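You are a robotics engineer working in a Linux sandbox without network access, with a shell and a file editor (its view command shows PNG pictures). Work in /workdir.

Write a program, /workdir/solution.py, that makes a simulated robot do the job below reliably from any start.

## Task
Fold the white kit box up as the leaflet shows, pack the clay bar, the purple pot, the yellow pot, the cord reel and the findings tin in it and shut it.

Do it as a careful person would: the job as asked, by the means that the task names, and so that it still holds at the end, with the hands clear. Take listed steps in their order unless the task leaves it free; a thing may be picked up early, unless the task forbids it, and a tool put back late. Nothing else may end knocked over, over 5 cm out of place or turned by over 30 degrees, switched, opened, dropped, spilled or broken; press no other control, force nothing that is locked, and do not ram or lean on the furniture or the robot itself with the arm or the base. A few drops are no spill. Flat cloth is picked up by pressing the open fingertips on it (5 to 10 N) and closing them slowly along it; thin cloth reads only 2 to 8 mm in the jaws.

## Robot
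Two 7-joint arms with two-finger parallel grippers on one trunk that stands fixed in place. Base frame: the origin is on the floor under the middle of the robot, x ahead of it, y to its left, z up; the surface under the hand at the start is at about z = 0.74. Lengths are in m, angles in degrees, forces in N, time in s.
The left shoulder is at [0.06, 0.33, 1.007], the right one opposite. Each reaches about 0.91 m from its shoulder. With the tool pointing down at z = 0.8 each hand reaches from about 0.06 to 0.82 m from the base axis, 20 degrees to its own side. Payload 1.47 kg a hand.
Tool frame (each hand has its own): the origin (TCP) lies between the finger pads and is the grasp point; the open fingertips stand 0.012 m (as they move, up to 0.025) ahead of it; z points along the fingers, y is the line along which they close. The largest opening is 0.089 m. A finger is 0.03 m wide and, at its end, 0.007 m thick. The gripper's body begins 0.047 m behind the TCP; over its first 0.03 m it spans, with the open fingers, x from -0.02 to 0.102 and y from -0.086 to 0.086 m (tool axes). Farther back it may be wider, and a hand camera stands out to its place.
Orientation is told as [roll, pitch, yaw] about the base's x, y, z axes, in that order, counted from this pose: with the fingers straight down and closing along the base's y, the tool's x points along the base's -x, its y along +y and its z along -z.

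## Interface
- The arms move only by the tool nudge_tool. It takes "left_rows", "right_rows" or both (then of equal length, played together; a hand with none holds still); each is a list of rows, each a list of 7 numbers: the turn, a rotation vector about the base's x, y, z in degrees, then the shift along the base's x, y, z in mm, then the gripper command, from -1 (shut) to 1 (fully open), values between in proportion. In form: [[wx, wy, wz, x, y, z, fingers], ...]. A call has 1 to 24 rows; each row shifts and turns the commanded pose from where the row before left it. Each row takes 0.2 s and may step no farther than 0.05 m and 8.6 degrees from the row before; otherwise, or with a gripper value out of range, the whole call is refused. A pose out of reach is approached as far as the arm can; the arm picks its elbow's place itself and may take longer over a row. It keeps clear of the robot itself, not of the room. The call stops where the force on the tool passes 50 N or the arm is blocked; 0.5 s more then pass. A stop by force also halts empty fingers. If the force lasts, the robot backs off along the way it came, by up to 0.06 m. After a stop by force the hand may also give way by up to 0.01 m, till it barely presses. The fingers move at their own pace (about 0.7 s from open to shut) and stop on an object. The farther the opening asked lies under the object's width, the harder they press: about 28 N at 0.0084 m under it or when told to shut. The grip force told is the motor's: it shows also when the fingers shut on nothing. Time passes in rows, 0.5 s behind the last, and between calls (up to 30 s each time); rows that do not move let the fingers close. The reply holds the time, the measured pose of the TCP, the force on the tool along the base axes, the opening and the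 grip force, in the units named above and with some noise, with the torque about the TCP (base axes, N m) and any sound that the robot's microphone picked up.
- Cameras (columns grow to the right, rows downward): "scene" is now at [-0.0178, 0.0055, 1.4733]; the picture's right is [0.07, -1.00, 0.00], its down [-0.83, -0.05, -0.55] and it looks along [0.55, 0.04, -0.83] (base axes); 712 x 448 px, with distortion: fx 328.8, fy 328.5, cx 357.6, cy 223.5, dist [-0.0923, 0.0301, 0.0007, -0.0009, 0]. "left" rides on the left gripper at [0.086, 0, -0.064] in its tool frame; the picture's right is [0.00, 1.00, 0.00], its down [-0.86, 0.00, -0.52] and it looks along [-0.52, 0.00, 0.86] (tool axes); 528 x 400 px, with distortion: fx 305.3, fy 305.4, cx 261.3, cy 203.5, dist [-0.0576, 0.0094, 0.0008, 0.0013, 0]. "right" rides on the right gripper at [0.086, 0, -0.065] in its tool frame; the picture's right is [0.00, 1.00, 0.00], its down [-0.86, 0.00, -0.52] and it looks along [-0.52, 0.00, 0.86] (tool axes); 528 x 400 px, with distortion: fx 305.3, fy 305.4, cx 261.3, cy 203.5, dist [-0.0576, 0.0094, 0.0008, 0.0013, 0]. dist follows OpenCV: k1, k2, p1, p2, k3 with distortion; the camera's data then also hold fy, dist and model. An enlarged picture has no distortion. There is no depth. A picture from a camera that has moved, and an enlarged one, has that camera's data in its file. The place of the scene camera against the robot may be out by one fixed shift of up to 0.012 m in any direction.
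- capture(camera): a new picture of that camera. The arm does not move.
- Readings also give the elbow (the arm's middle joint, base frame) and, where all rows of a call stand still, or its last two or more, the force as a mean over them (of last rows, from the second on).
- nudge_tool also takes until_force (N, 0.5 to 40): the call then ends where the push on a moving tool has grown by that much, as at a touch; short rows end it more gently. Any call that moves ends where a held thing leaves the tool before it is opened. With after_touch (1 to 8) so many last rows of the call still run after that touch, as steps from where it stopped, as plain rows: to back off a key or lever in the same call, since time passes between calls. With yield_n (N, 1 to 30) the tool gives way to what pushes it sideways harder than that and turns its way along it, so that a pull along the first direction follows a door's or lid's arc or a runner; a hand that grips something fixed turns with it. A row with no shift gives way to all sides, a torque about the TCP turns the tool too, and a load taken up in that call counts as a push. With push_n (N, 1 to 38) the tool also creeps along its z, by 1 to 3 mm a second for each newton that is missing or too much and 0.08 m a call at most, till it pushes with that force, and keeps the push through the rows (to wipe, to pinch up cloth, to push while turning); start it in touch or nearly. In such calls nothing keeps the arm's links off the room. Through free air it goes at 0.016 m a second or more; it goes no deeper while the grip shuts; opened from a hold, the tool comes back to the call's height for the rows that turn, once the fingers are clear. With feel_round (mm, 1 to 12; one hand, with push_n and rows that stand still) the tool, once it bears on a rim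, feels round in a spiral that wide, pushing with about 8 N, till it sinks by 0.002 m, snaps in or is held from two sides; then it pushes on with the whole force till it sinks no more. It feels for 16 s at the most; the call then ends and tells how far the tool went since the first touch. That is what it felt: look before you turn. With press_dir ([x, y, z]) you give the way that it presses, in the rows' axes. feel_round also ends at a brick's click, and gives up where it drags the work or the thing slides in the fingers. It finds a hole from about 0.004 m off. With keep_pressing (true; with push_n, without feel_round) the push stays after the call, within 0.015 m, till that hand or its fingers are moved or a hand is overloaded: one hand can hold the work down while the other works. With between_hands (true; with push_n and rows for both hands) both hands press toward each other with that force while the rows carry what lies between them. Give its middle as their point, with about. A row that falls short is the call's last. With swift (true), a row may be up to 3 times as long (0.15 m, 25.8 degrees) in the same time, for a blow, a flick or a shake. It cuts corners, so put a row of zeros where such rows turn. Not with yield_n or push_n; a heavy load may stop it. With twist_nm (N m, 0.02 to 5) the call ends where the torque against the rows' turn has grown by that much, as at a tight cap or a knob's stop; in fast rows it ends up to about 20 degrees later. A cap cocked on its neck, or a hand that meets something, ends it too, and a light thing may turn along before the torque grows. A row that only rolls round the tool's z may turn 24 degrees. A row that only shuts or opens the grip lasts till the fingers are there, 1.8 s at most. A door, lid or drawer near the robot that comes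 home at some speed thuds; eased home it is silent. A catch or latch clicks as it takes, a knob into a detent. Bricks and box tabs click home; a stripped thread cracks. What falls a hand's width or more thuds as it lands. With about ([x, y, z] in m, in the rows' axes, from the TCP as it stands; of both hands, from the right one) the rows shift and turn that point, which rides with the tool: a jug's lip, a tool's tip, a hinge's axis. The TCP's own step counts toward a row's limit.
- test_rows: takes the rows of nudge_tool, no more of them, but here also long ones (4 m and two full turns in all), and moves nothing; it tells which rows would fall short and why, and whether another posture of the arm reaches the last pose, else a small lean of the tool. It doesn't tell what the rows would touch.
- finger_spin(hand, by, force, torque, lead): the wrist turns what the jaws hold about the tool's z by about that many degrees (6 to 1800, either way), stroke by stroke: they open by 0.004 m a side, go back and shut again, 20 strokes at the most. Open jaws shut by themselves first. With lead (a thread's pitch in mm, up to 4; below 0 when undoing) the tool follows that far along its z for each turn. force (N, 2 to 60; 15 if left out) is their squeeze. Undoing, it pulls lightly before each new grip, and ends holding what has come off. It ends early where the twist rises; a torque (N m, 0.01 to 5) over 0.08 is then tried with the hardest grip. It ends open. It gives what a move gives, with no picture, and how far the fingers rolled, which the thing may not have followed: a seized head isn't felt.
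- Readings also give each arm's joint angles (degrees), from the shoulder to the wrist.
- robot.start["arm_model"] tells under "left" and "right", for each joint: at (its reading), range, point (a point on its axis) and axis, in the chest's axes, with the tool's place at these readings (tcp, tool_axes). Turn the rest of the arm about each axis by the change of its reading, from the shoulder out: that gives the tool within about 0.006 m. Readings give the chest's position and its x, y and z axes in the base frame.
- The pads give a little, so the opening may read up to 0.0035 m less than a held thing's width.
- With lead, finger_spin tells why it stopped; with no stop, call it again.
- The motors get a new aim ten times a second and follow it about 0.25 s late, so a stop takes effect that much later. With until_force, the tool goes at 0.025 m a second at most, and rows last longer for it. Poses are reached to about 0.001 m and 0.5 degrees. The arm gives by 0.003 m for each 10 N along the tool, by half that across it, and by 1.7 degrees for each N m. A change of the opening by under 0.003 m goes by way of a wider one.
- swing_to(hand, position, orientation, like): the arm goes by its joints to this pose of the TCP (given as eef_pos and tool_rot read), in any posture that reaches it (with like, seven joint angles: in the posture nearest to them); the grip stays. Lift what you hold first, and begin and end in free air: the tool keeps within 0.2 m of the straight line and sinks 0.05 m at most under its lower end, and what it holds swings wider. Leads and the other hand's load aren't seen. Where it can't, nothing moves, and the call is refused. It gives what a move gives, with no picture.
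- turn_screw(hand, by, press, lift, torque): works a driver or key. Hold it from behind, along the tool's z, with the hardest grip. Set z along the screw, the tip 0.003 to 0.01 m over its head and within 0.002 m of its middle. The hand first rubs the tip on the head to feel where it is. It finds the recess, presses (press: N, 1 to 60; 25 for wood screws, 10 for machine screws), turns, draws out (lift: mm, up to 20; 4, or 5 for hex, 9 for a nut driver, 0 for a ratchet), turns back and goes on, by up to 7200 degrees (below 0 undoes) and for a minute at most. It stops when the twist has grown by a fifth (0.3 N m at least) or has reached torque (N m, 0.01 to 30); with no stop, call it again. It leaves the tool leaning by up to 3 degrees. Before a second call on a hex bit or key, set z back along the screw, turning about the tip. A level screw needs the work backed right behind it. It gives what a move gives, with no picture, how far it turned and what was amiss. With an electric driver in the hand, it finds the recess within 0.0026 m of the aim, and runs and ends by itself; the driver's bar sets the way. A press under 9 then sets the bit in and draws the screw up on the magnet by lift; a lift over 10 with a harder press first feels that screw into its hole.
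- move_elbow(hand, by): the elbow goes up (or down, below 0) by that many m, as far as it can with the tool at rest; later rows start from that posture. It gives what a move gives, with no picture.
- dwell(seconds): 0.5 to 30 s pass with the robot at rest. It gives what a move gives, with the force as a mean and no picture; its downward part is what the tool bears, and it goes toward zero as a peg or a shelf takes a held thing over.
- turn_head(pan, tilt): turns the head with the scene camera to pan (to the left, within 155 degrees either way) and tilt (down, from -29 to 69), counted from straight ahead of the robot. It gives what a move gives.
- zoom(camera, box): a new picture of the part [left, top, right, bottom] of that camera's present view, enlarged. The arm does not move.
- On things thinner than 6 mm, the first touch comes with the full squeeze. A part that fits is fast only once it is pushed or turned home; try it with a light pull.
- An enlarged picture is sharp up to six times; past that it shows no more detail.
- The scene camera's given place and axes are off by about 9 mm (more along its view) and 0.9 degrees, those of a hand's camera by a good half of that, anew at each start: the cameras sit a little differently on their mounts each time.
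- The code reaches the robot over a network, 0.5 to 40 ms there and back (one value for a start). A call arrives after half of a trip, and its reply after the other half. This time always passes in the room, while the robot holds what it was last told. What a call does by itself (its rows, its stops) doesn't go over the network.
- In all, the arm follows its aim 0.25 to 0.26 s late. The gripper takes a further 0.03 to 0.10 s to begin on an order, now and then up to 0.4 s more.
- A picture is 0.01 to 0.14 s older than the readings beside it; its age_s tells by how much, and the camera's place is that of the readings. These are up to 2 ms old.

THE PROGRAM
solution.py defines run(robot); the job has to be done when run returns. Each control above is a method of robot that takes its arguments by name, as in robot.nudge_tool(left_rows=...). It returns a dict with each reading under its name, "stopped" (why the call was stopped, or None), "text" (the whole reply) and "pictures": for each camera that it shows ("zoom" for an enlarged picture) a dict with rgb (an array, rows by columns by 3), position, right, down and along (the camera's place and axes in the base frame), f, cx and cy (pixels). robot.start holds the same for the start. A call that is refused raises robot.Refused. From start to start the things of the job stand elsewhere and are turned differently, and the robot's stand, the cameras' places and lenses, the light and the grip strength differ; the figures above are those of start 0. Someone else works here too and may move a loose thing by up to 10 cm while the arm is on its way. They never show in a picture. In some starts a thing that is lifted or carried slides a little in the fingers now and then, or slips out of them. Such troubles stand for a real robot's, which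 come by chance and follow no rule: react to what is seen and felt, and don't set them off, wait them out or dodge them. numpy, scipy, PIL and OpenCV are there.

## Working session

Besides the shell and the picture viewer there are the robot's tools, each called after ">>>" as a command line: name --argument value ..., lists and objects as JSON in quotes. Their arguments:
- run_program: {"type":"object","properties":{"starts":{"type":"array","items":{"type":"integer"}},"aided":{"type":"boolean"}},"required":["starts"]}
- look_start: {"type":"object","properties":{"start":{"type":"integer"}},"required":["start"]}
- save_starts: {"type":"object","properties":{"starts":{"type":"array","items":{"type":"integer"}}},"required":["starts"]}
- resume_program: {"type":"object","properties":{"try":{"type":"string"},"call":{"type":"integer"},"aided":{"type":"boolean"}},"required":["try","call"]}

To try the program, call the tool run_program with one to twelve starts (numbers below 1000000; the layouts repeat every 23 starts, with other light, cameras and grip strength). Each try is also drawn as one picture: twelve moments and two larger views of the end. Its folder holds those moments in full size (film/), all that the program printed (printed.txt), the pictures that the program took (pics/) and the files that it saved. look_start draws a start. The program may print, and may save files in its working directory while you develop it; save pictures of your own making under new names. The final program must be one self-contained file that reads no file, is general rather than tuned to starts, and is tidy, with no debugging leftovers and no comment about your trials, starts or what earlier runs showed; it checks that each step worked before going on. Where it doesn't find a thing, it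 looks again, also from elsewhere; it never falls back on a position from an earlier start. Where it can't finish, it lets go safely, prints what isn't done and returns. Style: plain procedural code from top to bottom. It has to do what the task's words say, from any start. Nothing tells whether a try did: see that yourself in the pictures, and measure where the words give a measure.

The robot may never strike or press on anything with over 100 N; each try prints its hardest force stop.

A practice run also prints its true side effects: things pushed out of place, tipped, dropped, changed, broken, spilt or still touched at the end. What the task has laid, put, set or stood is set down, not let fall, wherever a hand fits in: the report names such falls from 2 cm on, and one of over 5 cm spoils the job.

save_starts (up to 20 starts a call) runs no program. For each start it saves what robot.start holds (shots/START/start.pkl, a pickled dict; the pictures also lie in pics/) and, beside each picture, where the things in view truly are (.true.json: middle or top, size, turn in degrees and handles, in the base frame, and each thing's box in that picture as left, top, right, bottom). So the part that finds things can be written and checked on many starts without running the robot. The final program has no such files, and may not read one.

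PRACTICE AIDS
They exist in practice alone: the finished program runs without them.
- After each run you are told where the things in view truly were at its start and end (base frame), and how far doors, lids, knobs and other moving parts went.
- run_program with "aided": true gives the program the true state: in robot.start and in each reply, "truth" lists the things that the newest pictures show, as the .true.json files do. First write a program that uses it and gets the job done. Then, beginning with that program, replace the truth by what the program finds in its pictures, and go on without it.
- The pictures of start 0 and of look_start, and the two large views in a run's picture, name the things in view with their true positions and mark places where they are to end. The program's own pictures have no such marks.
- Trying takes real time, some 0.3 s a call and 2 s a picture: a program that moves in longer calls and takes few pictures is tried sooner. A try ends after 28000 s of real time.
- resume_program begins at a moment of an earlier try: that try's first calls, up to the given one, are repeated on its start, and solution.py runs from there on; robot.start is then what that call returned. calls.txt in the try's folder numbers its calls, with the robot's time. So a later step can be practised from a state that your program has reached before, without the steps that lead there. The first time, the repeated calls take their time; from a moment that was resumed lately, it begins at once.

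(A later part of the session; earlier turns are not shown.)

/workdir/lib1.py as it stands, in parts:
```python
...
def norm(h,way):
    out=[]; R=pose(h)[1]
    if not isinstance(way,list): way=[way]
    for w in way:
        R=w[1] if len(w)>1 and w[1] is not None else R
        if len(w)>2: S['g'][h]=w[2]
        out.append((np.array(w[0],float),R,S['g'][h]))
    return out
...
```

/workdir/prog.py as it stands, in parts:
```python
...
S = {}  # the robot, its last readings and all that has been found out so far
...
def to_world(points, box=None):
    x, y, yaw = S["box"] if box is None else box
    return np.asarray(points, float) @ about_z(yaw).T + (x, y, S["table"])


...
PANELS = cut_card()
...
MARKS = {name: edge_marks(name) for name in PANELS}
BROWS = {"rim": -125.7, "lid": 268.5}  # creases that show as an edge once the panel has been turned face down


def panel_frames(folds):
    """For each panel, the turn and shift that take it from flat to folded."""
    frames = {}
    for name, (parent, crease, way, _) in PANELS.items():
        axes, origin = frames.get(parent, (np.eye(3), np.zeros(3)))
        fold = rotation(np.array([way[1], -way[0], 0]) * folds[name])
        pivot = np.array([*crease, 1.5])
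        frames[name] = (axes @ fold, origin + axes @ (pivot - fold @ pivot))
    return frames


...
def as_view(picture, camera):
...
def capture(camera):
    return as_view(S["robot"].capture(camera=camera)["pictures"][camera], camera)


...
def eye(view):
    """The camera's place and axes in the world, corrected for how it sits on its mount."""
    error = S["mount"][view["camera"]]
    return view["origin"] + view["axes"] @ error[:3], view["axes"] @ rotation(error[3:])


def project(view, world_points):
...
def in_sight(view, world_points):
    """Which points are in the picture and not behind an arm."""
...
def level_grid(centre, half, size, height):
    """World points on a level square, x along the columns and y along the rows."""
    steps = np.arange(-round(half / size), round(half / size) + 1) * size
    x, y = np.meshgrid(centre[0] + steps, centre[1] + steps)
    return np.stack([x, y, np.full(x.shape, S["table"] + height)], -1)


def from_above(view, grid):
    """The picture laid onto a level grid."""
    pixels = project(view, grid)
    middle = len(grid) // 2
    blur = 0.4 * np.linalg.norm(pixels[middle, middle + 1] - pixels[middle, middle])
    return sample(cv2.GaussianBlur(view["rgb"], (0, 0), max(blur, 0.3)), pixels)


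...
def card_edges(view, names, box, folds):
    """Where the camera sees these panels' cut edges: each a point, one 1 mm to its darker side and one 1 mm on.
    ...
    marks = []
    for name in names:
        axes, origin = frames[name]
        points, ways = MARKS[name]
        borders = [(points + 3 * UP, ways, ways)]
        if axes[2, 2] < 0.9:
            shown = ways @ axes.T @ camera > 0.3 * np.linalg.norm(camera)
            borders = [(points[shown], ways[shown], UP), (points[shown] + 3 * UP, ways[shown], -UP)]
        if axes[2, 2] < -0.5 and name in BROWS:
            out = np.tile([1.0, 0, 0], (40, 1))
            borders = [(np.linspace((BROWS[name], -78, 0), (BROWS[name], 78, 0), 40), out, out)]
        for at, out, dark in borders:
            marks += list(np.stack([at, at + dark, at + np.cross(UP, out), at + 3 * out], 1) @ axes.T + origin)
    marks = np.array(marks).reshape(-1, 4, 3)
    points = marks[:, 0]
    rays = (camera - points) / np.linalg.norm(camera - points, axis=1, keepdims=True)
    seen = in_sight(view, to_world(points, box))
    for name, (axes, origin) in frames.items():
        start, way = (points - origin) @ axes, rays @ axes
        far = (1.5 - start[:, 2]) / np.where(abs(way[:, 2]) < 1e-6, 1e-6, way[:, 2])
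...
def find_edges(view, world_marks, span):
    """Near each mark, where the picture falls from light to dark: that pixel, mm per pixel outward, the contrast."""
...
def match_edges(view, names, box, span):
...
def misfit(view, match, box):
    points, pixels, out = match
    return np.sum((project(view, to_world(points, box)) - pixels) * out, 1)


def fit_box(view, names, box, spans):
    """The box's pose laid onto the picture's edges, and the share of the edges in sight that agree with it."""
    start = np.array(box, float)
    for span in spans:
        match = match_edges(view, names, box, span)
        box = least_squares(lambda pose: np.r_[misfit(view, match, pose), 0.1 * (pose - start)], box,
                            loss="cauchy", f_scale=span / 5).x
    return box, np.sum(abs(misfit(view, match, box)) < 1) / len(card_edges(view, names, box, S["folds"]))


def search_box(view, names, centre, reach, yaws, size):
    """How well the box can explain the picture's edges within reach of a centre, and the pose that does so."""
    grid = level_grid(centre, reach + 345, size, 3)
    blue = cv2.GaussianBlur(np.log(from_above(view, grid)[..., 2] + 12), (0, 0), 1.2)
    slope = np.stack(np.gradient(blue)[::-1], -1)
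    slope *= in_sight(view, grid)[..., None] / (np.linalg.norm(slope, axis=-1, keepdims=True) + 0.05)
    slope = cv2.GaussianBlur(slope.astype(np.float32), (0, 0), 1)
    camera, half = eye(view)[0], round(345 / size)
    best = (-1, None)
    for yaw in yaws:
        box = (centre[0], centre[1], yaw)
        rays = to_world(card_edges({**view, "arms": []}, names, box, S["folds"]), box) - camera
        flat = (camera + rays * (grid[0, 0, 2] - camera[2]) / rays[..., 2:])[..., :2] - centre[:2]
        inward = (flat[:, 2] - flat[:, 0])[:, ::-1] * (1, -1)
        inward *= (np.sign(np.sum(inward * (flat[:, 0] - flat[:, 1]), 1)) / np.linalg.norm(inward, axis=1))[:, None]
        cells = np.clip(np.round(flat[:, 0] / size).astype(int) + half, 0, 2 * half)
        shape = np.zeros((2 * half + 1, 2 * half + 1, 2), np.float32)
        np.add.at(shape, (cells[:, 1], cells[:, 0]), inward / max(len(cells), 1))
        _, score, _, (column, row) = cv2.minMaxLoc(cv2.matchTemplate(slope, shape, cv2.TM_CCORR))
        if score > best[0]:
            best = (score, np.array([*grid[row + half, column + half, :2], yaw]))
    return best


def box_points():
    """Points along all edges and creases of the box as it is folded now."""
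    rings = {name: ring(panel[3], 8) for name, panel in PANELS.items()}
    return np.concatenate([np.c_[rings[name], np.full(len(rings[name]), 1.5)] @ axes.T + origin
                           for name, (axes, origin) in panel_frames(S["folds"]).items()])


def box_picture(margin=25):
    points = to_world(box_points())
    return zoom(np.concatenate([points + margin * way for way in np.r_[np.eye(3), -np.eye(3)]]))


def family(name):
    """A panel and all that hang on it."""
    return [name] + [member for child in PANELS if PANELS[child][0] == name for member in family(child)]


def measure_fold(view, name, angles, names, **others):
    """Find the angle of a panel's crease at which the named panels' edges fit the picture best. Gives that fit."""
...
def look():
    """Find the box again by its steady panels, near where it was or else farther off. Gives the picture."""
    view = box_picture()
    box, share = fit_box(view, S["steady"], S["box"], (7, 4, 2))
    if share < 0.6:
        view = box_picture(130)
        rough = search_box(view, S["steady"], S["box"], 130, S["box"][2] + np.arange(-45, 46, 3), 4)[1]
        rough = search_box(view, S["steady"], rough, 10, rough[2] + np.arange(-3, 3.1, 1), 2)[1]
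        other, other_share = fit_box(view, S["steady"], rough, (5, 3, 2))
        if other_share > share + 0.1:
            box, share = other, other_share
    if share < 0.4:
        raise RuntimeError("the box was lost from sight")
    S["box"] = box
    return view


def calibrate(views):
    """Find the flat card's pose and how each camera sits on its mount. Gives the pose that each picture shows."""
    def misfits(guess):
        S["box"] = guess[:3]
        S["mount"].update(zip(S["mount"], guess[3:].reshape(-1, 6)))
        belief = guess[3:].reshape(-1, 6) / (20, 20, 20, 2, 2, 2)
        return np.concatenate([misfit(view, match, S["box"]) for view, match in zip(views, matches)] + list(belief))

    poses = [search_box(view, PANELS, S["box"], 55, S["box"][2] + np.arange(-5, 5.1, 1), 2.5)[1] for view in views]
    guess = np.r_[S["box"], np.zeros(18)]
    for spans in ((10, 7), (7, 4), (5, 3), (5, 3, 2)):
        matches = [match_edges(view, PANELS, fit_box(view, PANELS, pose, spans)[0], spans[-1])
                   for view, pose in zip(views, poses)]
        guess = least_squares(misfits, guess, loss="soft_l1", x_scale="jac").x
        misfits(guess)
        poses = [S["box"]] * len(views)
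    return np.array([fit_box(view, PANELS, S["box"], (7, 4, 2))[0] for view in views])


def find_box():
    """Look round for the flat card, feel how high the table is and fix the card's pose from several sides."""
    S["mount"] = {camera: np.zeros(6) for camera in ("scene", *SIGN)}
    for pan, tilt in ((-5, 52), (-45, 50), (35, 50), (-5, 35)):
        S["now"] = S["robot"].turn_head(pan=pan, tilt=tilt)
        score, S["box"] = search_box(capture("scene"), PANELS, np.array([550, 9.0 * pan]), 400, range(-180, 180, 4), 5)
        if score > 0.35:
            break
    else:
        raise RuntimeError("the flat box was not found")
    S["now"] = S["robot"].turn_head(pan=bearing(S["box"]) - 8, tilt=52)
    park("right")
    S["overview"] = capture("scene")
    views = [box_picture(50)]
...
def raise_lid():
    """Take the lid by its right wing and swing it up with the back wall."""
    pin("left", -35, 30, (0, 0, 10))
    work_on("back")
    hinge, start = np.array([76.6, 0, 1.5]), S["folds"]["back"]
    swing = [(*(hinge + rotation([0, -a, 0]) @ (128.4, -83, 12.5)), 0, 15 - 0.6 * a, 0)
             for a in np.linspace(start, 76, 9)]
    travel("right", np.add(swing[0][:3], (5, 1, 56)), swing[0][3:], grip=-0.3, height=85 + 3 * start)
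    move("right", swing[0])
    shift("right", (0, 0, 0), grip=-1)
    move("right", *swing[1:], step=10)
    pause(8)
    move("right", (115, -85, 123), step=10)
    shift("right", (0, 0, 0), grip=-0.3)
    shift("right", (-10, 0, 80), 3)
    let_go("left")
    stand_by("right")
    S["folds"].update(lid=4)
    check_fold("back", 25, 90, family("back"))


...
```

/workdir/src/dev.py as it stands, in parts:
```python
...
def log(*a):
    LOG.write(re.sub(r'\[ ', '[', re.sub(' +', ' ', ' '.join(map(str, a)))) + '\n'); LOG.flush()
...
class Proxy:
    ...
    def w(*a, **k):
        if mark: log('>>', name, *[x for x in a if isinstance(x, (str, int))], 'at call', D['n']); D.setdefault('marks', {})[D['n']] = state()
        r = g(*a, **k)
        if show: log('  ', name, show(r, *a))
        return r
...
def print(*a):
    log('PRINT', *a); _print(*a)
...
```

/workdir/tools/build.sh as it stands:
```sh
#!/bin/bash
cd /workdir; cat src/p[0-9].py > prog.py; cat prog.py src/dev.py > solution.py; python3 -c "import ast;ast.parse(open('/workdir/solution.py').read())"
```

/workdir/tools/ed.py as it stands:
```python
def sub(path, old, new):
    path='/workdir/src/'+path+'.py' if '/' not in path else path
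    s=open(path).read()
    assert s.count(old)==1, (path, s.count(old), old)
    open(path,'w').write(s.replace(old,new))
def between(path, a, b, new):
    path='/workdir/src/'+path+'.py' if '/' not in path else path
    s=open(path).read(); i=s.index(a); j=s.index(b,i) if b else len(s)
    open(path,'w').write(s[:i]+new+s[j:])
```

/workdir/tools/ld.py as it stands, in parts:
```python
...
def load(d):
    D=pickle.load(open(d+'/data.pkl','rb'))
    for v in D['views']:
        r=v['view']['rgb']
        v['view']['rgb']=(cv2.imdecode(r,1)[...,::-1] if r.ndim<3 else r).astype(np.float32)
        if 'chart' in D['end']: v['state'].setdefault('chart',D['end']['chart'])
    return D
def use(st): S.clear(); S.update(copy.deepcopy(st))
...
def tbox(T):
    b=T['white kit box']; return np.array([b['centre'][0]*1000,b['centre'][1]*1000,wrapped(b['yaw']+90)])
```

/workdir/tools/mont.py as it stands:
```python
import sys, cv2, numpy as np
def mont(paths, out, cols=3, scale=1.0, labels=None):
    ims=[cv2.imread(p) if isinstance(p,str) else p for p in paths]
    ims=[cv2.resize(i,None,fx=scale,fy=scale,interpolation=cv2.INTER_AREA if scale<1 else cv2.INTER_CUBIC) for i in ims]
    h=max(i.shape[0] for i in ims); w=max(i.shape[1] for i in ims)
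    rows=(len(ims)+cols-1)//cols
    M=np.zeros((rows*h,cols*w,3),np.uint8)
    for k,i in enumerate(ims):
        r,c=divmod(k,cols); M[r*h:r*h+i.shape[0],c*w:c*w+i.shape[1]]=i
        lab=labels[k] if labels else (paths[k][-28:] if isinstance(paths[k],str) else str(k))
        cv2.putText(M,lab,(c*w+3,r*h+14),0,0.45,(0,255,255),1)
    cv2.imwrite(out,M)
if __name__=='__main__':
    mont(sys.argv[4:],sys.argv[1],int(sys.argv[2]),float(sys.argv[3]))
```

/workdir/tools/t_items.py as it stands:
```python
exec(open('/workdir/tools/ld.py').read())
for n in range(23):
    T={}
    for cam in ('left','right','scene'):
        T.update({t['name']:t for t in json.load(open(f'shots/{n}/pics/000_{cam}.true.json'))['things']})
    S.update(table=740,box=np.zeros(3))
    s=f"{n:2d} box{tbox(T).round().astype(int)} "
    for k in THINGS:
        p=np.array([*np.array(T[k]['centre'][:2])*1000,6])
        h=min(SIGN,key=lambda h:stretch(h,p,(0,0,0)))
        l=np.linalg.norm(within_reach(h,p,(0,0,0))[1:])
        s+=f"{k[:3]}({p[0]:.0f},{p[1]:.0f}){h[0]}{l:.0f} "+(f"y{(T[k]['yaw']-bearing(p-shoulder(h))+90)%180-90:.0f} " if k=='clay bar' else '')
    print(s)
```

View /tmp/a.png

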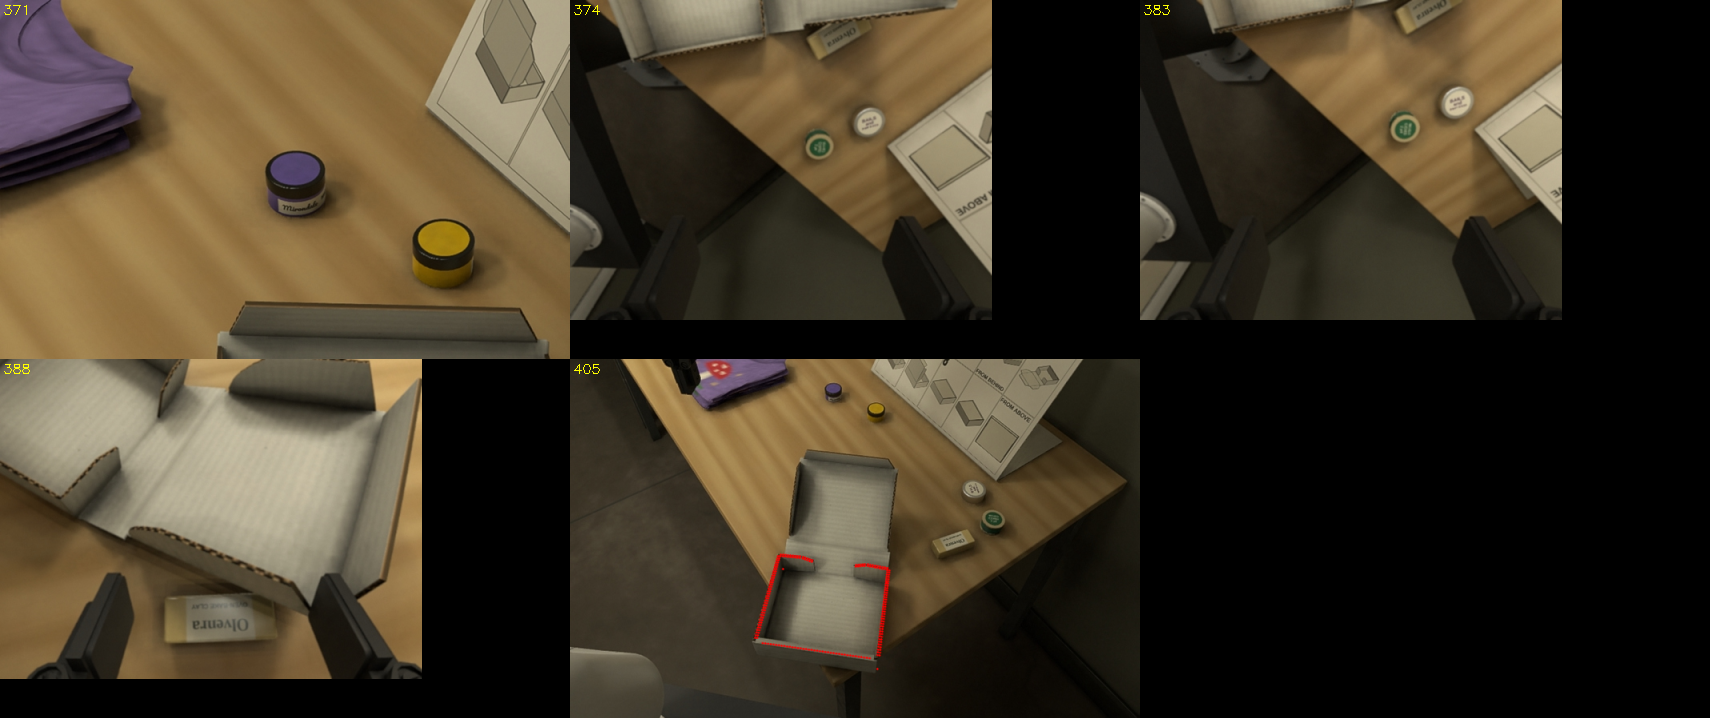

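```bash
cd /workdir && cat > /tmp/e.py <<'E'
exec(open('/workdir/tools/ed.py').read())
sub('p2','''BROWS = {"rim": -125.7, "lid": 268.5}  # creases that show as an edge once the panel has been turned face down
''','''BROWS = [(np.linspace((x, -78, 0), (x, 78, 0), 40), np.tile([way, 0, 0], (40, 1)))  # the rim's edges once it is on top
         for x, way in ((-125.7, 1.0), (-134.3, -1.0))]
''')
sub('p2','''        if axes[2, 2] < -0.5 and name in BROWS:
            out = np.tile([1.0, 0, 0], (40, 1))
            borders = [(np.linspace((BROWS[name], -78, 0), (BROWS[name], 78, 0), 40), out, out)]
''','''        if axes[2, 2] < -0.5 and name == "rim":
            borders = [(at, out, out) for at, out in BROWS]
''')
E
python3 /tmp/e.py; tools/build.sh; cat > tools/mklook.py <<'E'
exec(open('/workdir/tools/ld.py').read())
import os
out=[]
for d in sorted(glob.glob('/workdir/runs/07[24-9]*')+glob.glob('/workdir/runs/0[89]*')):
    if '076' in d or '077' in d or not os.path.exists(d+'/data.pkl'): continue
    D=pickle.load(open(d+'/data.pkl','rb')); L=open(d+'/log.txt').read().split('\n')
    for v in D['views']:
        st=v['state']; w=v['view']
        if w['camera']!='scene' or w['focus'][0]<400 or 'white kit box' not in v['truth'] or not np.any(st['mount']['scene']): continue
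        use(st); b=tbox(v['truth']); p=project(w,to_world([(x,y,40) for x in (-80,80) for y in (-90,90)],b))
        if np.all((p>0)&(p<(712,448))): out.append({'run':os.path.basename(d),'n':v['n'],'view':w,'st':st,'true':b})
pickle.dump(out,open('/workdir/lset.pkl','wb')); print(len(out))
E
python3 tools/mklook.py; cat > /tmp/t.py <<'E'
exec(open('/workdir/tools/ld.py').read())
SET=pickle.load(open('/workdir/lset.pkl','rb'))
def prep(e):
    use(e['st']); return {**e['view'],'rgb':cv2.imdecode(e['view']['rgb'],1)[...,::-1].astype(np.float32)}
for e in SET:
    if e['st']['folds']['rim']<80: continue
    v=prep(e); b,s=fit_box(v,S['steady'],e['true'],(4,2))
    m=match_edges(v,['rim'],b,2); r=misfit(v,m,b); k=m[0][:,0]>-72
    if e['n']%3==0: print(e['run'],e['n'],int(S['folds']['back']),int(S['folds']['lid']),'%.2f'%s,b-e['true'],k.sum(),'%.1f'%np.median(r[k]) if k.any() else '',(~k).sum(),'%.1f'%np.median(r[~k]))
E
python3 /tmp/t.py
```

```text
256
072_start1 219 0 0 0.83 [-1.1 -0.2  0.5] 12 0.3 23 0.1
072_start1 231 0 0 0.76 [-1.2  0.2  0.7] 17 0.5 40 -0.4
072_start1 246 0 0 0.82 [-1.3 -0.1  0.1] 16 0.6 40 -0.4
072_start1 288 0 0 0.82 [-1.2 -0.4  0.3] 5 0.6 34 -0.2
072_start1 300 0 4 0.71 [-1.6  0.3 -0.3] 16 0.2 40 -0.1
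072_start1 321 41 4 0.68 [-1.5  0.3 -0.3] 17 0.2 40 -0.1
072_start1 360 41 4 0.68 [-1.4  0.2 -0.2] 20 0.2 40 -0.1
072_start1 366 41 4 0.72 [-1.6  0.2 -0.3] 18 0.4 40 -0.1
072_start1 390 41 4 0.72 [-1.5  0.3 -0.3] 32 0.2 40 -0.1
072_start1 411 41 4 0.72 [-1.4  0.2 -0.2] 39 0.2 40 -0.1
072_start1 417 41 4 0.77 [-1.6  0.2 -0.2] 39 0.3 40 -0.0
072_start1 471 88 92 0.83 [-1.9 -0.5 -0.4] 38 0.1 40 0.0
074_start1 417 41 4 0.75 [-1.3  0.3 -0.2] 37 0.2 40 -0.1
074_start1 441 88 92 0.67 [-2.  -0.7 -0.1] 40 0.3 40 0.3
075_start12 210 0 0 0.70 [-1.   0.3  0. ] 8 1.5 40 -1.1
075_start12 216 0 0 0.71 [-1.4  0.1  0. ] 8 1.5 40 -0.9
075_start12 243 0 0 0.71 [-1.   0.3  0. ] 9 1.5 40 -1.1
075_start12 249 0 0 0.72 [-1.3  0.1  0. ] 9 1.5 40 -0.9
075_start17 213 0 0 0.67 [0.5 0.8 0.1] 10 1.8 40 -1.4
075_start17 228 0 0 0.67 [0.7 0.9 0.4] 40 2.0 40 -1.8
075_start17 249 0 0 0.67 [-0.3  0.6 -0.1] 31 2.0 40 -1.7
075_start17 291 0 0 0.66 [-2.1  0.9  0.3] 19 0.2 27 0.0
075_start17 306 32 4 0.57 [-1.6  0.5  0.1] 24 0.3 40 -0.0
075_start17 318 32 4 0.60 [-1.6  0.5  0.1] 27 0.4 40 -0.0
075_start17 330 32 4 0.60 [-1.7  0.5  0.1] 28 0.4 40 0.0
075_start17 342 32 4 0.60 [-1.7  0.5  0.1] 30 0.4 40 0.0
075_start17 354 32 4 0.57 [-1.6  0.8  0.1] 26 0.5 40 -0.0
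075_start7 204 0 0 0.84 [-0.1 -1.  -0.5] 10 0.6 23 -0.1
075_start7 216 0 0 0.68 [ 1.3 -0.7 -0.1] 11 1.2 40 -1.0
075_start7 231 0 0 0.79 [ 0.6 -0.8  0.4] 15 1.1 40 -0.9
075_start7 273 0 0 0.76 [-0.  -0.4 -0.1] 2 0.6 27 -0.2
075_start7 306 29 4 0.64 [ 0.2 -0.3 -0.1] 12 0.3 40 -0.1
075_start7 312 29 4 0.65 [ 0.2 -0.3 -0.1] 14 0.3 40 -0.1
075_start7 327 29 4 0.63 [ 0.2 -0.3 -0.2] 14 0.3 40 -0.1
075_start7 333 29 4 0.64 [ 0.2 -0.3 -0.1] 14 0.3 40 -0.1
078_start12 252 0 0 0.59 [-0.7  1.4 -0.4] 16 1.7 40 -1.5
078_start12 267 0 0 0.60 [-1.   0.8  0.1] 26 1.8 40 -1.5
078_start12 276 0 0 0.59 [-0.7  1.3  0.2] 13 1.7 40 -1.5
078_start12 291 0 0 0.60 [-0.4  1.1 -0.6] 14 1.8 40 -1.5
078_start12 315 0 0 0.51 [-2.4  0.9 -0.2] 18 0.6 40 -0.0
078_start12 348 0 4 0.49 [-2.   0.5 -0.7] 18 0.4 40 -0.0
078_start12 354 35 4 0.48 [-2.   0.5 -0.7] 12 0.2 40 -0.1
078_start12 366 35 4 0.48 [-2.   0.5 -0.7] 13 0.3 40 -0.0
078_start12 369 35 4 0.49 [-2.   0.3 -0.6] 12 0.3 40 -0.1
078_start12 405 35 4 0.41 [-2.2  1.  -0.5] 17 0.1 40 -0.1
078_start12 417 35 4 0.40 [-2.2  1.  -0.5] 17 0.1 40 -0.1
078_start17 204 0 0 0.73 [-1.6 -0.4  0.1] 9 0.6 24 0.1
078_start17 216 0 0 0.67 [-1.4  1.2  0.3] 40 0.4 40 0.0
078_start17 231 0 0 0.65 [-0.1  0.7  0. ] 27 2.0 40 -1.7
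078_start17 270 0 0 0.55 [-1.5  1.1 -0.5] 26 0.4 40 0.0
078_start17 288 0 4 0.54 [-1.8  1.  -0.4] 25 0.4 40 0.0
078_start17 312 31 4 0.53 [-1.8  1.1 -0.3] 23 0.7 40 -0.0
078_start17 330 31 4 0.51 [-1.8  1.  -0.3] 25 0.8 40 -0.0
078_start17 351 31 4 0.53 [-1.7  1.1 -0.3] 21 0.3 40 -0.0
078_start17 372 31 4 0.52 [-1.7  1.1 -0.3] 22 0.6 40 -0.0
078_start17 393 31 4 0.56 [-1.2  0.5 -0.4] 33 0.2 40 -0.0
078_start17 417 31 4 0.57 [-1.5  0.2 -0.4] 38 0.2 40 0.0
078_start17 444 88 92 0.65 [-2.1  0.   0.1] 40 0.2 40 0.3
078_start7 201 0 0 0.80 [-0.3 -0.8 -0.2] 12 0.9 40 -0.2
078_start7 207 0 0 0.86 [-0.2 -0.7 -0.2] 11 0.5 22 -0.1
078_start7 219 0 0 0.70 [ 1.4 -0.3 -0.1] 14 1.2 40 -0.9
078_start7 237 0 0 0.79 [ 0.9 -0.2  0.5] 15 1.0 40 -0.8
078_start7 261 0 0 0.63 [-0.4 -0.2 -0.3] 18 0.3 40 -0.1
078_start7 315 29 4 0.60 [-0.3 -0.1 -0.4] 11 0.2 40 -0.1
078_start7 321 29 4 0.62 [-0.2 -0.1 -0.4] 13 0.2 40 -0.1
078_start7 330 29 4 0.62 [-0.2 -0.1 -0.4] 13 0.3 40 -0.1
078_start7 336 29 4 0.61 [-0.2 -0.1 -0.4] 12 0.3 40 -0.1
```

```bash
cd /workdir && cat > /tmp/e.py <<'E'
exec(open('/workdir/tools/ed.py').read())
between('p2','BROWS = [','\n\ndef panel_frames','BROW = np.linspace((-125.7, -78, 0), (-125.7, 78, 0), 40)  # the crease that shows as an edge once the rim is on top\n')
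sub('p2','''            borders = [(at, out, out) for at, out in BROWS]
''','''            out = np.tile([1.0, 0, 0], (len(BROW), 1))
            borders = [(BROW, out, out)]
''')
E
python3 /tmp/e.py; tools/build.sh; cat > /tmp/t.py <<'E'
exec(open('/workdir/tools/ld.py').read())
SET=pickle.load(open('/workdir/lset.pkl','rb'))
def prep(e):
    use(e['st']); return {**e['view'],'rgb':cv2.imdecode(e['view']['rgb'],1)[...,::-1].astype(np.float32)}
ims=[]
for e in SET:
    if (e['run'],e['n']) not in (('078_start12',354),('078_start17',393)): continue
    v=prep(e); names=PANELS; S['folds']['flap']=72; S['folds']['lid']=0
    b,s=fit_box(v,S['steady'],e['true'],(4,2)); S['box']=b
    measure_fold(v,'back',np.arange(20,50,1.),family('back')); print(S['folds']['back'])
    m=card_edges(v,names,b,S['folds']); px,out,c=find_edges(v,to_world(m,b),2); r=misfit(v,(m[:,0],px,out),b)
    k=2; im=cv2.resize(v['rgb'].astype(np.uint8)[:,:,::-1],None,fx=k,fy=k,interpolation=cv2.INTER_CUBIC)
    for p,ci,ri in zip(project(v,to_world(m[:,0],b)),c,r): cv2.circle(im,tuple((((p+.5)*k-.5)*16).astype(int).tolist()),22,(255,0,0) if ci<.08 else (0,255,0) if abs(ri)<1 else (0,0,255),-1,cv2.LINE_AA,4)
    ims.append(im[:,380:1080])
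cv2.imwrite('/tmp/a.png',np.hstack(ims))
E
python3 /tmp/t.py
```

```text
43.0
34.0
```

View /tmp/a.png

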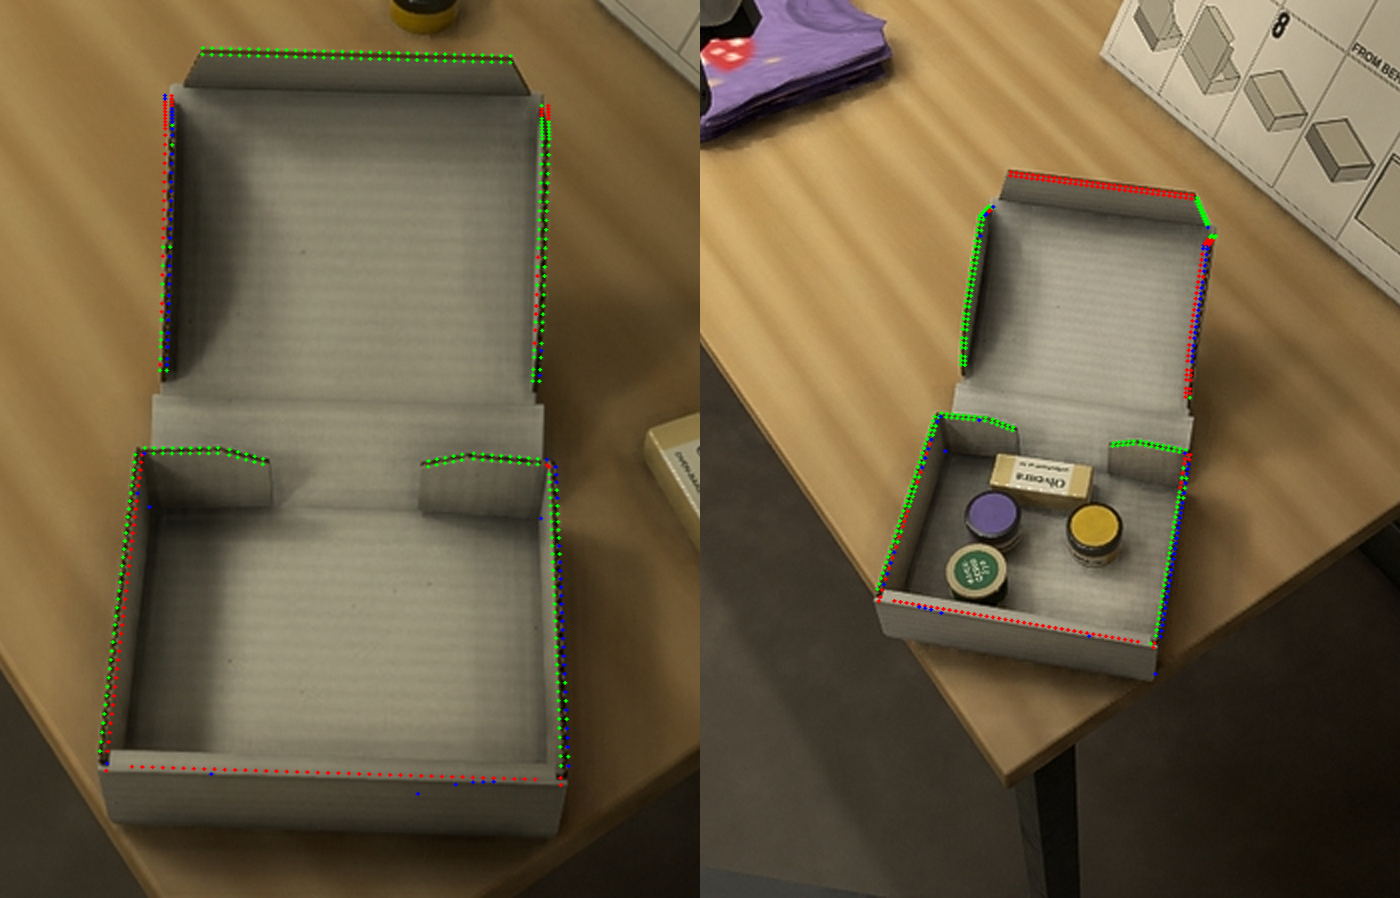

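```bash
cd /workdir && cat > /tmp/e.py <<'E'
exec(open('/workdir/tools/ed.py').read())
between('p2','def fit_box(','def box_points(','''def fit_box(view, names, box, spans):
    """The box's pose laid onto the picture's edges, and the share of them that agree, in the worse of its two axes."""
    start = np.array(box, float)
    for span in spans:
        match = match_edges(view, names, box, span)
        box = least_squares(lambda pose: np.r_[misfit(view, match, pose), 0.1 * (pose - start)], box,
                            loss="cauchy", f_scale=span / 5).x
    marks = card_edges(view, names, box, S["folds"])
    agree = find_edges(view, to_world(marks, box), 2)[2] > 0.08
    along = (marks[:, 2] - marks[:, 0])[:, :2] ** 2
    return box, np.min((agree @ along + 3) / (along.sum(0) + 4))


def slopes(image):
    return np.stack(np.gradient(cv2.GaussianBlur(image, (0, 0), 1.2))[::-1], -1)


def search_box(view, centre, reach, yaws, size):
    """How well the box's outline can explain the picture within reach of a centre, and the pose that does so."""
    grid = level_grid(centre, reach + 400, size, 3)
    slope = slopes(np.log(from_above(view, grid) + 12) @ (-0.7, 0, 1))
    slope *= in_sight(view, grid)[..., None] / (np.linalg.norm(slope, axis=-1, keepdims=True) + 0.04)
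    camera, half = eye(view)[0], round(400 / size)
    outlines = [np.insert(np.array(PANELS[name][3]), 2, 1.5, 1) @ axes.T + origin
                for name, (axes, origin) in panel_frames(S["folds"]).items()]
    best = (-1, None)
    for yaw in yaws:
        shape = np.zeros((2 * half + 1,) * 2, np.uint8)
        for outline in outlines:
            rays = to_world(outline, (*centre[:2], yaw)) - camera
            flat = (camera + rays * (grid[0, 0, 2] - camera[2]) / rays[:, 2:])[:, :2] - centre[:2]
            cv2.fillPoly(shape, [np.int32(16 * (flat / size + half))], 1, shift=4)
        inward = slopes(np.float32(shape))
        scores = cv2.matchTemplate(np.float32(slope), inward / np.linalg.norm(inward, axis=-1).sum(), cv2.TM_CCORR)
        _, score, _, (column, row) = cv2.minMaxLoc(scores)
        if score > best[0]:
            best = (score, np.array([*grid[row + half, column + half, :2], yaw]))
    return best


''')
sub('p2','''search_box(view, S["steady"], S["box"], 130,''','''search_box(view, S["box"], 130,''')
sub('p2','''search_box(view, S["steady"], rough, 10,''','''search_box(view, rough, 10,''')
sub('p2','''search_box(view, PANELS, S["box"], 55,''','''search_box(view, S["box"], 55,''')
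sub('p2','''search_box(capture("scene"), PANELS, np''','''search_box(capture("scene"), np''')
E
python3 /tmp/e.py; tools/build.sh; cat > tools/t_look.py <<'E'
exec(open('/workdir/tools/ld.py').read())
SET=pickle.load(open('/workdir/lset.pkl','rb'))
def prep(e):
    use(e['st']); return {**e['view'],'rgb':cv2.imdecode(e['view']['rgb'],1)[...,::-1].astype(np.float32)}
rng=np.random.default_rng(0); t=time.time(); a=int(sys.argv[1])
for e in SET[a::10]:
    v=prep(e); b,s=fit_box(v,S['steady'],e['true'],(7,4,2))
    fs=[]
    for d in ((23,0,0),(-23,0,0),(0,20,0),(-40,0,0),(12,0,0),(-12,0,0)):
        try: bb,ss=fit_box(v,S['steady'],np.r_[to_world(d,e['true'])[:2],e['true'][2]],(7,4,2))
        except Exception: continue
        if np.linalg.norm(bb-b)>4: fs.append(ss)
    S['box']=e['true']+rng.uniform(-1,1,3)*(70,70,25)
    sc,rough=search_box(v,S['box'],130,S['box'][2]+np.arange(-45,46,3),4)
    sc2,rough=search_box(v,rough,10,rough[2]+np.arange(-3,3.1,1),2)
    try: bb,ss=fit_box(v,S['steady'],rough,(7,4,2))
    except Exception: bb,ss=rough,0
    print(e['run'][1:3]+e['run'][9:],e['n'],'F',*[int(S['folds'][k]) for k in ('left side','front','back','lid')],'true%.2f'%s,'false%.2f'%max(fs+[0]),'search%.2f'%sc,(rough-e['true']).round(),'BAD' if np.linalg.norm(bb-b)>2 else '')
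print(time.time()-t)
E
(OMP_NUM_THREADS=1 python3 tools/t_look.py 0 > /tmp/o1 &  OMP_NUM_THREADS=1 python3 tools/t_look.py 5 > /tmp/o2; wait); cat /tmp/o1 /tmp/o2
```

```text
721 212 F 89 90 0 0 true0.93 false0.43 search0.53 [3. 2. 0.] 
721 300 F 89 90 0 4 true0.93 false0.61 search0.43 [ 2. -0. -1.] 
721 386 F 89 90 41 4 true0.92 false0.56 search0.39 [25.  4.  0.] BAD
721 471 F 89 90 88 92 true0.96 false0.88 search0.32 [3. 0. 0.] 
7512 89 F 72 0 0 0 true0.99 false0.04 search0.47 [2. 1. 0.] 
7512 210 F 89 90 0 0 true0.91 false0.37 search0.57 [1. 1. 0.] 
7517 52 F 0 0 0 0 true0.99 false0.19 search0.47 [2. 1. 0.] 
7517 146 F 74 0 0 0 true0.99 false0.19 search0.40 [ 1. -0.  0.] 
7517 268 F 89 90 0 0 true0.89 false0.54 search0.42 [ 0.  2. -0.] 
7517 328 F 89 90 32 4 true0.85 false0.57 search0.39 [-1. -0.  2.] 
757 67 F 0 0 0 0 true0.98 false0.16 search0.50 [ 2.  0. -0.] 
757 169 F 74 41 0 0 true0.99 false0.32 search0.58 [ 3. -0.  1.] 
757 273 F 89 90 0 0 true0.97 false0.74 search0.33 [ 2.  3. -0.] 
757 327 F 89 90 29 4 true0.95 false0.59 search0.40 [6. 0. 0.] 
7812 123 F 73 0 0 0 true0.91 false0.15 search0.55 [ 1.  1. -0.] 
7812 272 F 89 90 0 0 true0.88 false0.45 search0.55 [1. 2. 0.] 
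7812 349 F 89 90 0 4 true0.79 false0.60 search0.44 [ 2.  1. -2.] 
7812 413 F 89 90 35 4 true0.67 false0.52 search0.40 [-2.  1.  1.] 
7817 102 F 74 0 0 0 true0.97 false0.15 search0.45 [ 3.  1. -0.] 
7817 216 F 89 90 0 0 true0.94 false0.52 search0.43 [1. 0. 1.] 
7817 292 F 89 90 31 4 true0.79 false0.61 search0.48 [-1.  2. -0.] 
7817 373 F 89 90 31 4 true0.74 false0.62 search0.40 [-3.  2.  1.] 
7817 444 F 89 90 88 92 true0.87 false0.90 search0.53 [2. 6. 1.] BAD
787 148 F 74 0 0 0 true0.96 false0.20 search0.56 [3. 0. 0.] 
787 257 F 89 90 0 0 true0.94 false0.52 search0.39 [ 2. -2. -0.] 
787 325 F 89 90 29 4 true0.93 false0.59 search0.39 [ 6.  1. -1.] 
60.22814583778381
721 250 F 89 90 0 0 true0.95 false0.54 search0.40 [ 1. -0.  0.] 
721 341 F 89 90 41 4 true0.92 false0.58 search0.43 [4. 2. 1.] 
721 413 F 89 90 41 4 true0.96 false0.60 search0.22 [25.  2. -1.] BAD
741 442 F 89 90 88 92 true0.95 false0.93 search0.47 [ 3. -2. -1.] 
7512 139 F 72 0 0 0 true0.92 false0.21 search0.57 [2. 1. 0.] 
7512 249 F 89 90 0 0 true0.88 false0.57 search0.30 [1. 1. 0.] 
7517 99 F 74 0 0 0 true0.99 false0.12 search0.63 [ 2. -1.  0.] 
7517 220 F 89 90 0 0 true0.89 false0.63 search0.20 [1. 2. 0.] 
7517 305 F 89 90 0 4 true0.81 false0.59 search0.45 [ 0. -0.  1.] 
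7517 342 F 89 90 32 4 true0.81 false0.62 search0.39 [-1. -0.  2.] 
757 108 F 74 0 0 0 true0.94 false0.14 search0.35 [4. 0. 1.] 
757 231 F 89 90 0 0 true0.95 false0.46 search0.51 [ 3. -0.  1.] 
757 312 F 89 90 29 4 true0.92 false0.57 search0.37 [24.  1. -0.] BAD
7812 74 F 73 0 0 0 true0.99 false0.06 search0.46 [ 2.  0. -1.] 
7812 194 F 89 90 0 0 true0.91 false0.38 search0.60 [ 1.  1. -0.] 
7812 315 F 89 90 0 0 true0.82 false0.62 search0.43 [1. 2. 0.] 
7812 366 F 89 90 35 4 true0.81 false0.56 search0.45 [-2.  1. -1.] 
7817 52 F 0 0 0 0 true0.99 false0.14 search0.50 [ 2.  1. -0.] 
7817 152 F 74 0 0 0 true0.96 false0.41 search0.45 [ 1.  1. -0.] 
7817 270 F 89 90 0 0 true0.86 false0.59 search0.45 [ 1.  2. -0.] 
7817 350 F 89 90 31 4 true0.74 false0.60 search0.45 [-3.  2.  1.] 
7817 415 F 89 90 31 4 true0.81 false0.66 search0.40 [-3. -0.  1.] 
787 88 F 74 0 0 0 true0.98 false0.24 search0.33 [ 4. -0.  0.] 
787 207 F 89 90 0 0 true0.94 false0.65 search0.22 [ 3.  0. -1.] 
787 298 F 89 90 29 4 true0.96 false0.59 search0.37 [26.  2. -0.] BAD
787 336 F 89 90 29 4 true0.93 false0.58 search0.39 [ 6.  1. -1.] 
60.18865513801575
```

```bash
cd /workdir && cat > /tmp/e.py <<'E'
exec(open('/workdir/tools/ed.py').read())
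between('p2','    if share < 0.6:\n        view = box_picture(130)','    S["box"] = box\n    return view','''    if share < 0.72:
        view = box_picture(130)
        rough = search_box(view, S["box"], 130, S["box"][2] + np.arange(-45, 46, 3), 4)[1]
        for back in (0, 12, 24, -12):
            other, other_share = fit_box(view, S["steady"], (*to_world((-back, 0, 0), rough)[:2], rough[2]), (7, 4, 2))
            if other_share > share + 0.05:
                box, share = other, other_share
    if share < 0.5:
        raise RuntimeError("the box was lost from sight")
''')
sub('p6','''    S["folds"].update(lid=4)
''','')
E
python3 /tmp/e.py; tools/build.sh; ls shots | tr '\n' ' '; cat > /tmp/t.py <<'E'
exec(open('/workdir/tools/ld.py').read())
import os
a=int(sys.argv[1])
for d in sorted(os.listdir('shots'),key=int)[a::2]:
    st=pickle.load(open(f'shots/{d}/start.pkl','rb'))
    S.clear(); S.update(now=st,table=740.,box=np.zeros(3),folds=dict.fromkeys(PANELS,0.),mount={c:np.zeros(6) for c in ('scene','left','right')})
    v=as_view(st['pictures']['scene'],'scene')
    T=json.load(open(glob.glob(f'shots/{d}/pics/*scene.true.json')[0])); T=T if isinstance(T,list) else T.get('things',T)
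    T={t['name']:t for t in T}
    if 'white kit box' not in T: print(d,'no box'); continue
    b=tbox(T); t=time.time()
    sc,r=search_box(v,np.array([550,-45.]),400,range(-180,180,4),5)
    S['box']=b; frac=in_sight(v,to_world(box_points())).mean()
    e=r-b; print(d,'%.2f'%sc,'vis%.1f'%frac,e.round().astype(int),'BAD' if np.abs(e).max()>30 else '',end=' | ')
print(time.time()-t)
E
(OMP_NUM_THREADS=1 python3 /tmp/t.py 0 > /tmp/o1 2>&1 &  OMP_NUM_THREADS=1 python3 /tmp/t.py 1 > /tmp/o2 2>&1; wait); cat /tmp/o1 /tmp/o2
```

```text
0 1 10 11 12 13 14 15 16 17 18 19 2 20 21 22 3 4 5 6 7 8 9 0 0.48 vis0.8 [2 7 2]  | 2 0.63 vis1.0 [11 20 -1]  | 4 0.41 vis0.8 [ 30 -11  -1]  | 6 0.49 vis0.9 [19 25 -1]  | 8 0.46 vis0.8 [-9  1 -1]  | 10 0.43 vis0.8 [5 6 0]  | 12 0.47 vis0.8 [-1 11 -1]  | 14 0.47 vis0.8 [14 -4  1]  | 16 0.42 vis0.8 [19  8 -1]  | 18 0.52 vis0.9 [ -1 -14   1]  | 20 0.50 vis0.9 [-2  3  3]  | 22 0.65 vis1.0 [ 1  3 -2]  | 1.9352123737335205
1 0.50 vis0.9 [ 33 -12  -1] BAD | 3 0.52 vis0.9 [-4  3  0]  | 5 0.41 vis0.7 [ 6 21  3]  | 7 0.52 vis0.9 [  6 -17   2]  | 9 0.45 vis0.7 [22 -8  3]  | 11 0.49 vis0.8 [ 2 15  1]  | 13 0.53 vis0.9 [16  7  0]  | 15 0.46 vis0.8 [28 -7  1]  | 17 0.41 vis0.6 [-3 -6  0]  | 19 0.65 vis1.0 [ 7 -7  0]  | 21 0.54 vis0.9 [19 -7  1]  | 2.2615432739257812
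```

```bash
cd /workdir && cat > tools/t_cal.py <<'E'
exec(open('/workdir/tools/ld.py').read())
for d in sys.argv[1:]:
    D=load('runs/'+d); V=[v for v in D['views'] if not np.any(v['state']['mount']['scene'])]
    use(V[-1]['state']); views=[v['view'] for v in V[-8:]]
    sc=[search_box(v,S['box'],55,S['box'][2]+np.arange(-5,5.1,1),2.5)[0] for v in views]
    poses=calibrate(views)
    print(d,np.array(sc)*100,'%.1f'%np.abs(poses-S['box']).max(),S['box']-tbox(V[-1]['truth']),[round(fit_box(views[k],PANELS,S['box'],(2,))[1],2) for k in (0,-1)],'dmount %.2f'%max(np.abs(S['mount'][c]-D['end']['mount'][c]).max() for c in S['mount']))
E
(OMP_NUM_THREADS=1 python3 tools/t_cal.py 065_start1 065_start11 065_start22 078_start7 > /tmp/o1 2>&1 &  OMP_NUM_THREADS=1 python3 tools/t_cal.py 078_start12 078_start17 075_start17 > /tmp/o2 2>&1; wait); cat /tmp/o1 /tmp/o2; (OMP_NUM_THREADS=1 python3 tools/t_look.py 0 > /tmp/o1 ; true) >/dev/null; python3 tools/t_items.py | head -30
```

```text
065_start1 [61.6 28.5 25.7 31.7 29.5 28.8 30.  61.6] 1.1 [-0.4  0.6  0.2] [np.float64(0.99), np.float64(0.99)] dmount 0.01
065_start11 [66.5 35.5 26.5 28.4 25.8 23.1 38.4 66.5] 1.1 [0.1 0.2 0.1] [np.float64(0.99), np.float64(0.99)] dmount 0.03
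065_start22 [64.6 23.4 24.6 25.4 27.7 26.8 26.8 64.6] 1.3 [-1.   0.6 -0. ] [np.float64(0.99), np.float64(0.99)] dmount 0.03
078_start7 [61.9 30.3 31.1 31.4 29.7 29.5 31.  61.9] 0.9 [ 1.1 -0.3  0.5] [np.float64(0.99), np.float64(0.99)] dmount 0.03
078_start12 [50.7 30.9 31.9 34.4 28.3 32.8 36.4 50.8] 1.1 [-0.6  0.3 -0.6] [np.float64(0.99), np.float64(0.99)] dmount 0.03
078_start17 [50.6 39.9 26.7 30.5 32.  20.6 37.4 50.7] 1.3 [-0.3  0.4  0. ] [np.float64(0.99), np.float64(0.99)] dmount 0.02
075_start17 [50.7 39.9 25.6 30.8 31.9 20.1 37.4 50.5] 1.2 [-0.1  0.3  0. ] [np.float64(0.99), np.float64(0.99)] dmount 0.02
 0 box[538  68  -6] cla(565,-179)r0 y-41 pur(650,-196)r0 yel(857,-227)r25 cor(394,-128)r0 fin(308,-121)r0 
 1 box[452  22  -3] cla(616,-189)r0 y-38 pur(814,-69)r23 yel(819,-151)r18 cor(519,-214)r0 fin(431,-196)r0 
 2 box[459  30  33] cla(633,-172)r0 y-25 pur(819,-191)r16 yel(680,-56)r0 cor(533,-176)r0 fin(334,-176)r0 
 3 box[494  12   4] cla(628,-180)r0 y16 pur(813,-183)r15 yel(730,-157)r0 cor(353,-133)r0 fin(482,-179)r0 
 4 box[555 126  45] cla(833,87)l27 y-8 pur(915,189)l50 yel(677,-90)r0 cor(598,-106)r0 fin(625,-238)r0 
 5 box[504  29  25] cla(640,-169)r0 y-47 pur(737,-129)r2 yel(778,-200)r7 cor(544,-164)r0 fin(404,-207)r0 
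 6 box[456  35 -11] cla(597,-191)r0 y-63 pur(827,-187)r18 yel(753,-167)r3 cor(511,-202)r0 fin(390,-157)r0 
 7 box[479  27  10] cla(555,-164)r0 y40 pur(856,-303)r23 yel(828,-188)r19 cor(730,-75)r4 fin(318,-145)r0 
 8 box[484  59   1] cla(760,-178)r4 y-54 pur(897,-194)r40 yel(806,-82)r20 cor(612,-116)r0 fin(444,-199)r0 
 9 box[583  93  65] cla(729,-109)r1 y-36 pur(824,213)l17 yel(782,54)l17 cor(581,-285)r0 fin(608,-172)r0 
10 box[495  39  24] cla(304,-134)r0 y52 pur(595,-192)r0 yel(706,-153)r0 cor(793,-164)r12 fin(389,-200)r0 
11 box[558 170  67] cla(846,96)l30 y-61 pur(856,212)l25 yel(747,61)l8 cor(615,-64)r0 fin(544,-109)r0 
12 box[521 164  45] cla(721,64)l3 y70 pur(836,215)l20 yel(787,110)l13 cor(537,-142)r0 fin(592,-30)r0 
13 box[514  43  36] cla(542,-198)r0 y-80 pur(788,-9)r22 yel(823,-220)r16 cor(450,-181)r0 fin(370,-172)r0 
14 box[471  44   3] cla(464,-212)r0 y65 pur(764,-217)r3 yel(609,-140)r0 cor(527,-209)r0 fin(349,-191)r0 
15 box[562  52 -25] cla(339,-194)r0 y-73 pur(763,-213)r3 yel(567,-193)r0 cor(882,-186)r34 fin(434,-198)r0 
16 box[551  12   9] cla(637,-185)r0 y50 pur(809,-104)r19 yel(788,-189)r9 cor(533,-200)r0 fin(421,-195)r0 
17 box[608 191  64] cla(835,153)l22 y38 pur(904,267)l39 yel(781,91)l13 cor(719,1)l8 fin(623,-168)r0 
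18 box[546  19  63] cla(749,-42)r10 y33 pur(788,85)l15 yel(863,108)l34 cor(844,-25)r37 fin(694,-138)r0 
19 box[568  67 -12] cla(734,-202)r0 y7 pur(881,-238)r32 yel(831,-108)r24 cor(609,-184)r0 fin(542,-147)r0 
20 box[512  57  13] cla(681,-177)r0 y55 pur(758,-172)r4 yel(857,-264)r24 cor(453,-164)r0 fin(325,-259)r0 
21 box[556 -33  59] cla(773,-7)r19 y81 pur(862,228)l26 yel(859,64)l37 cor(692,-277)r0 fin(707,-125)r0 
22 box[ 534 -288   10] cla(487,-502)r0 y-46 pur(569,-507)r0 yel(738,-496)r0 cor(409,-516)r0 fin(308,-424)r0 
```

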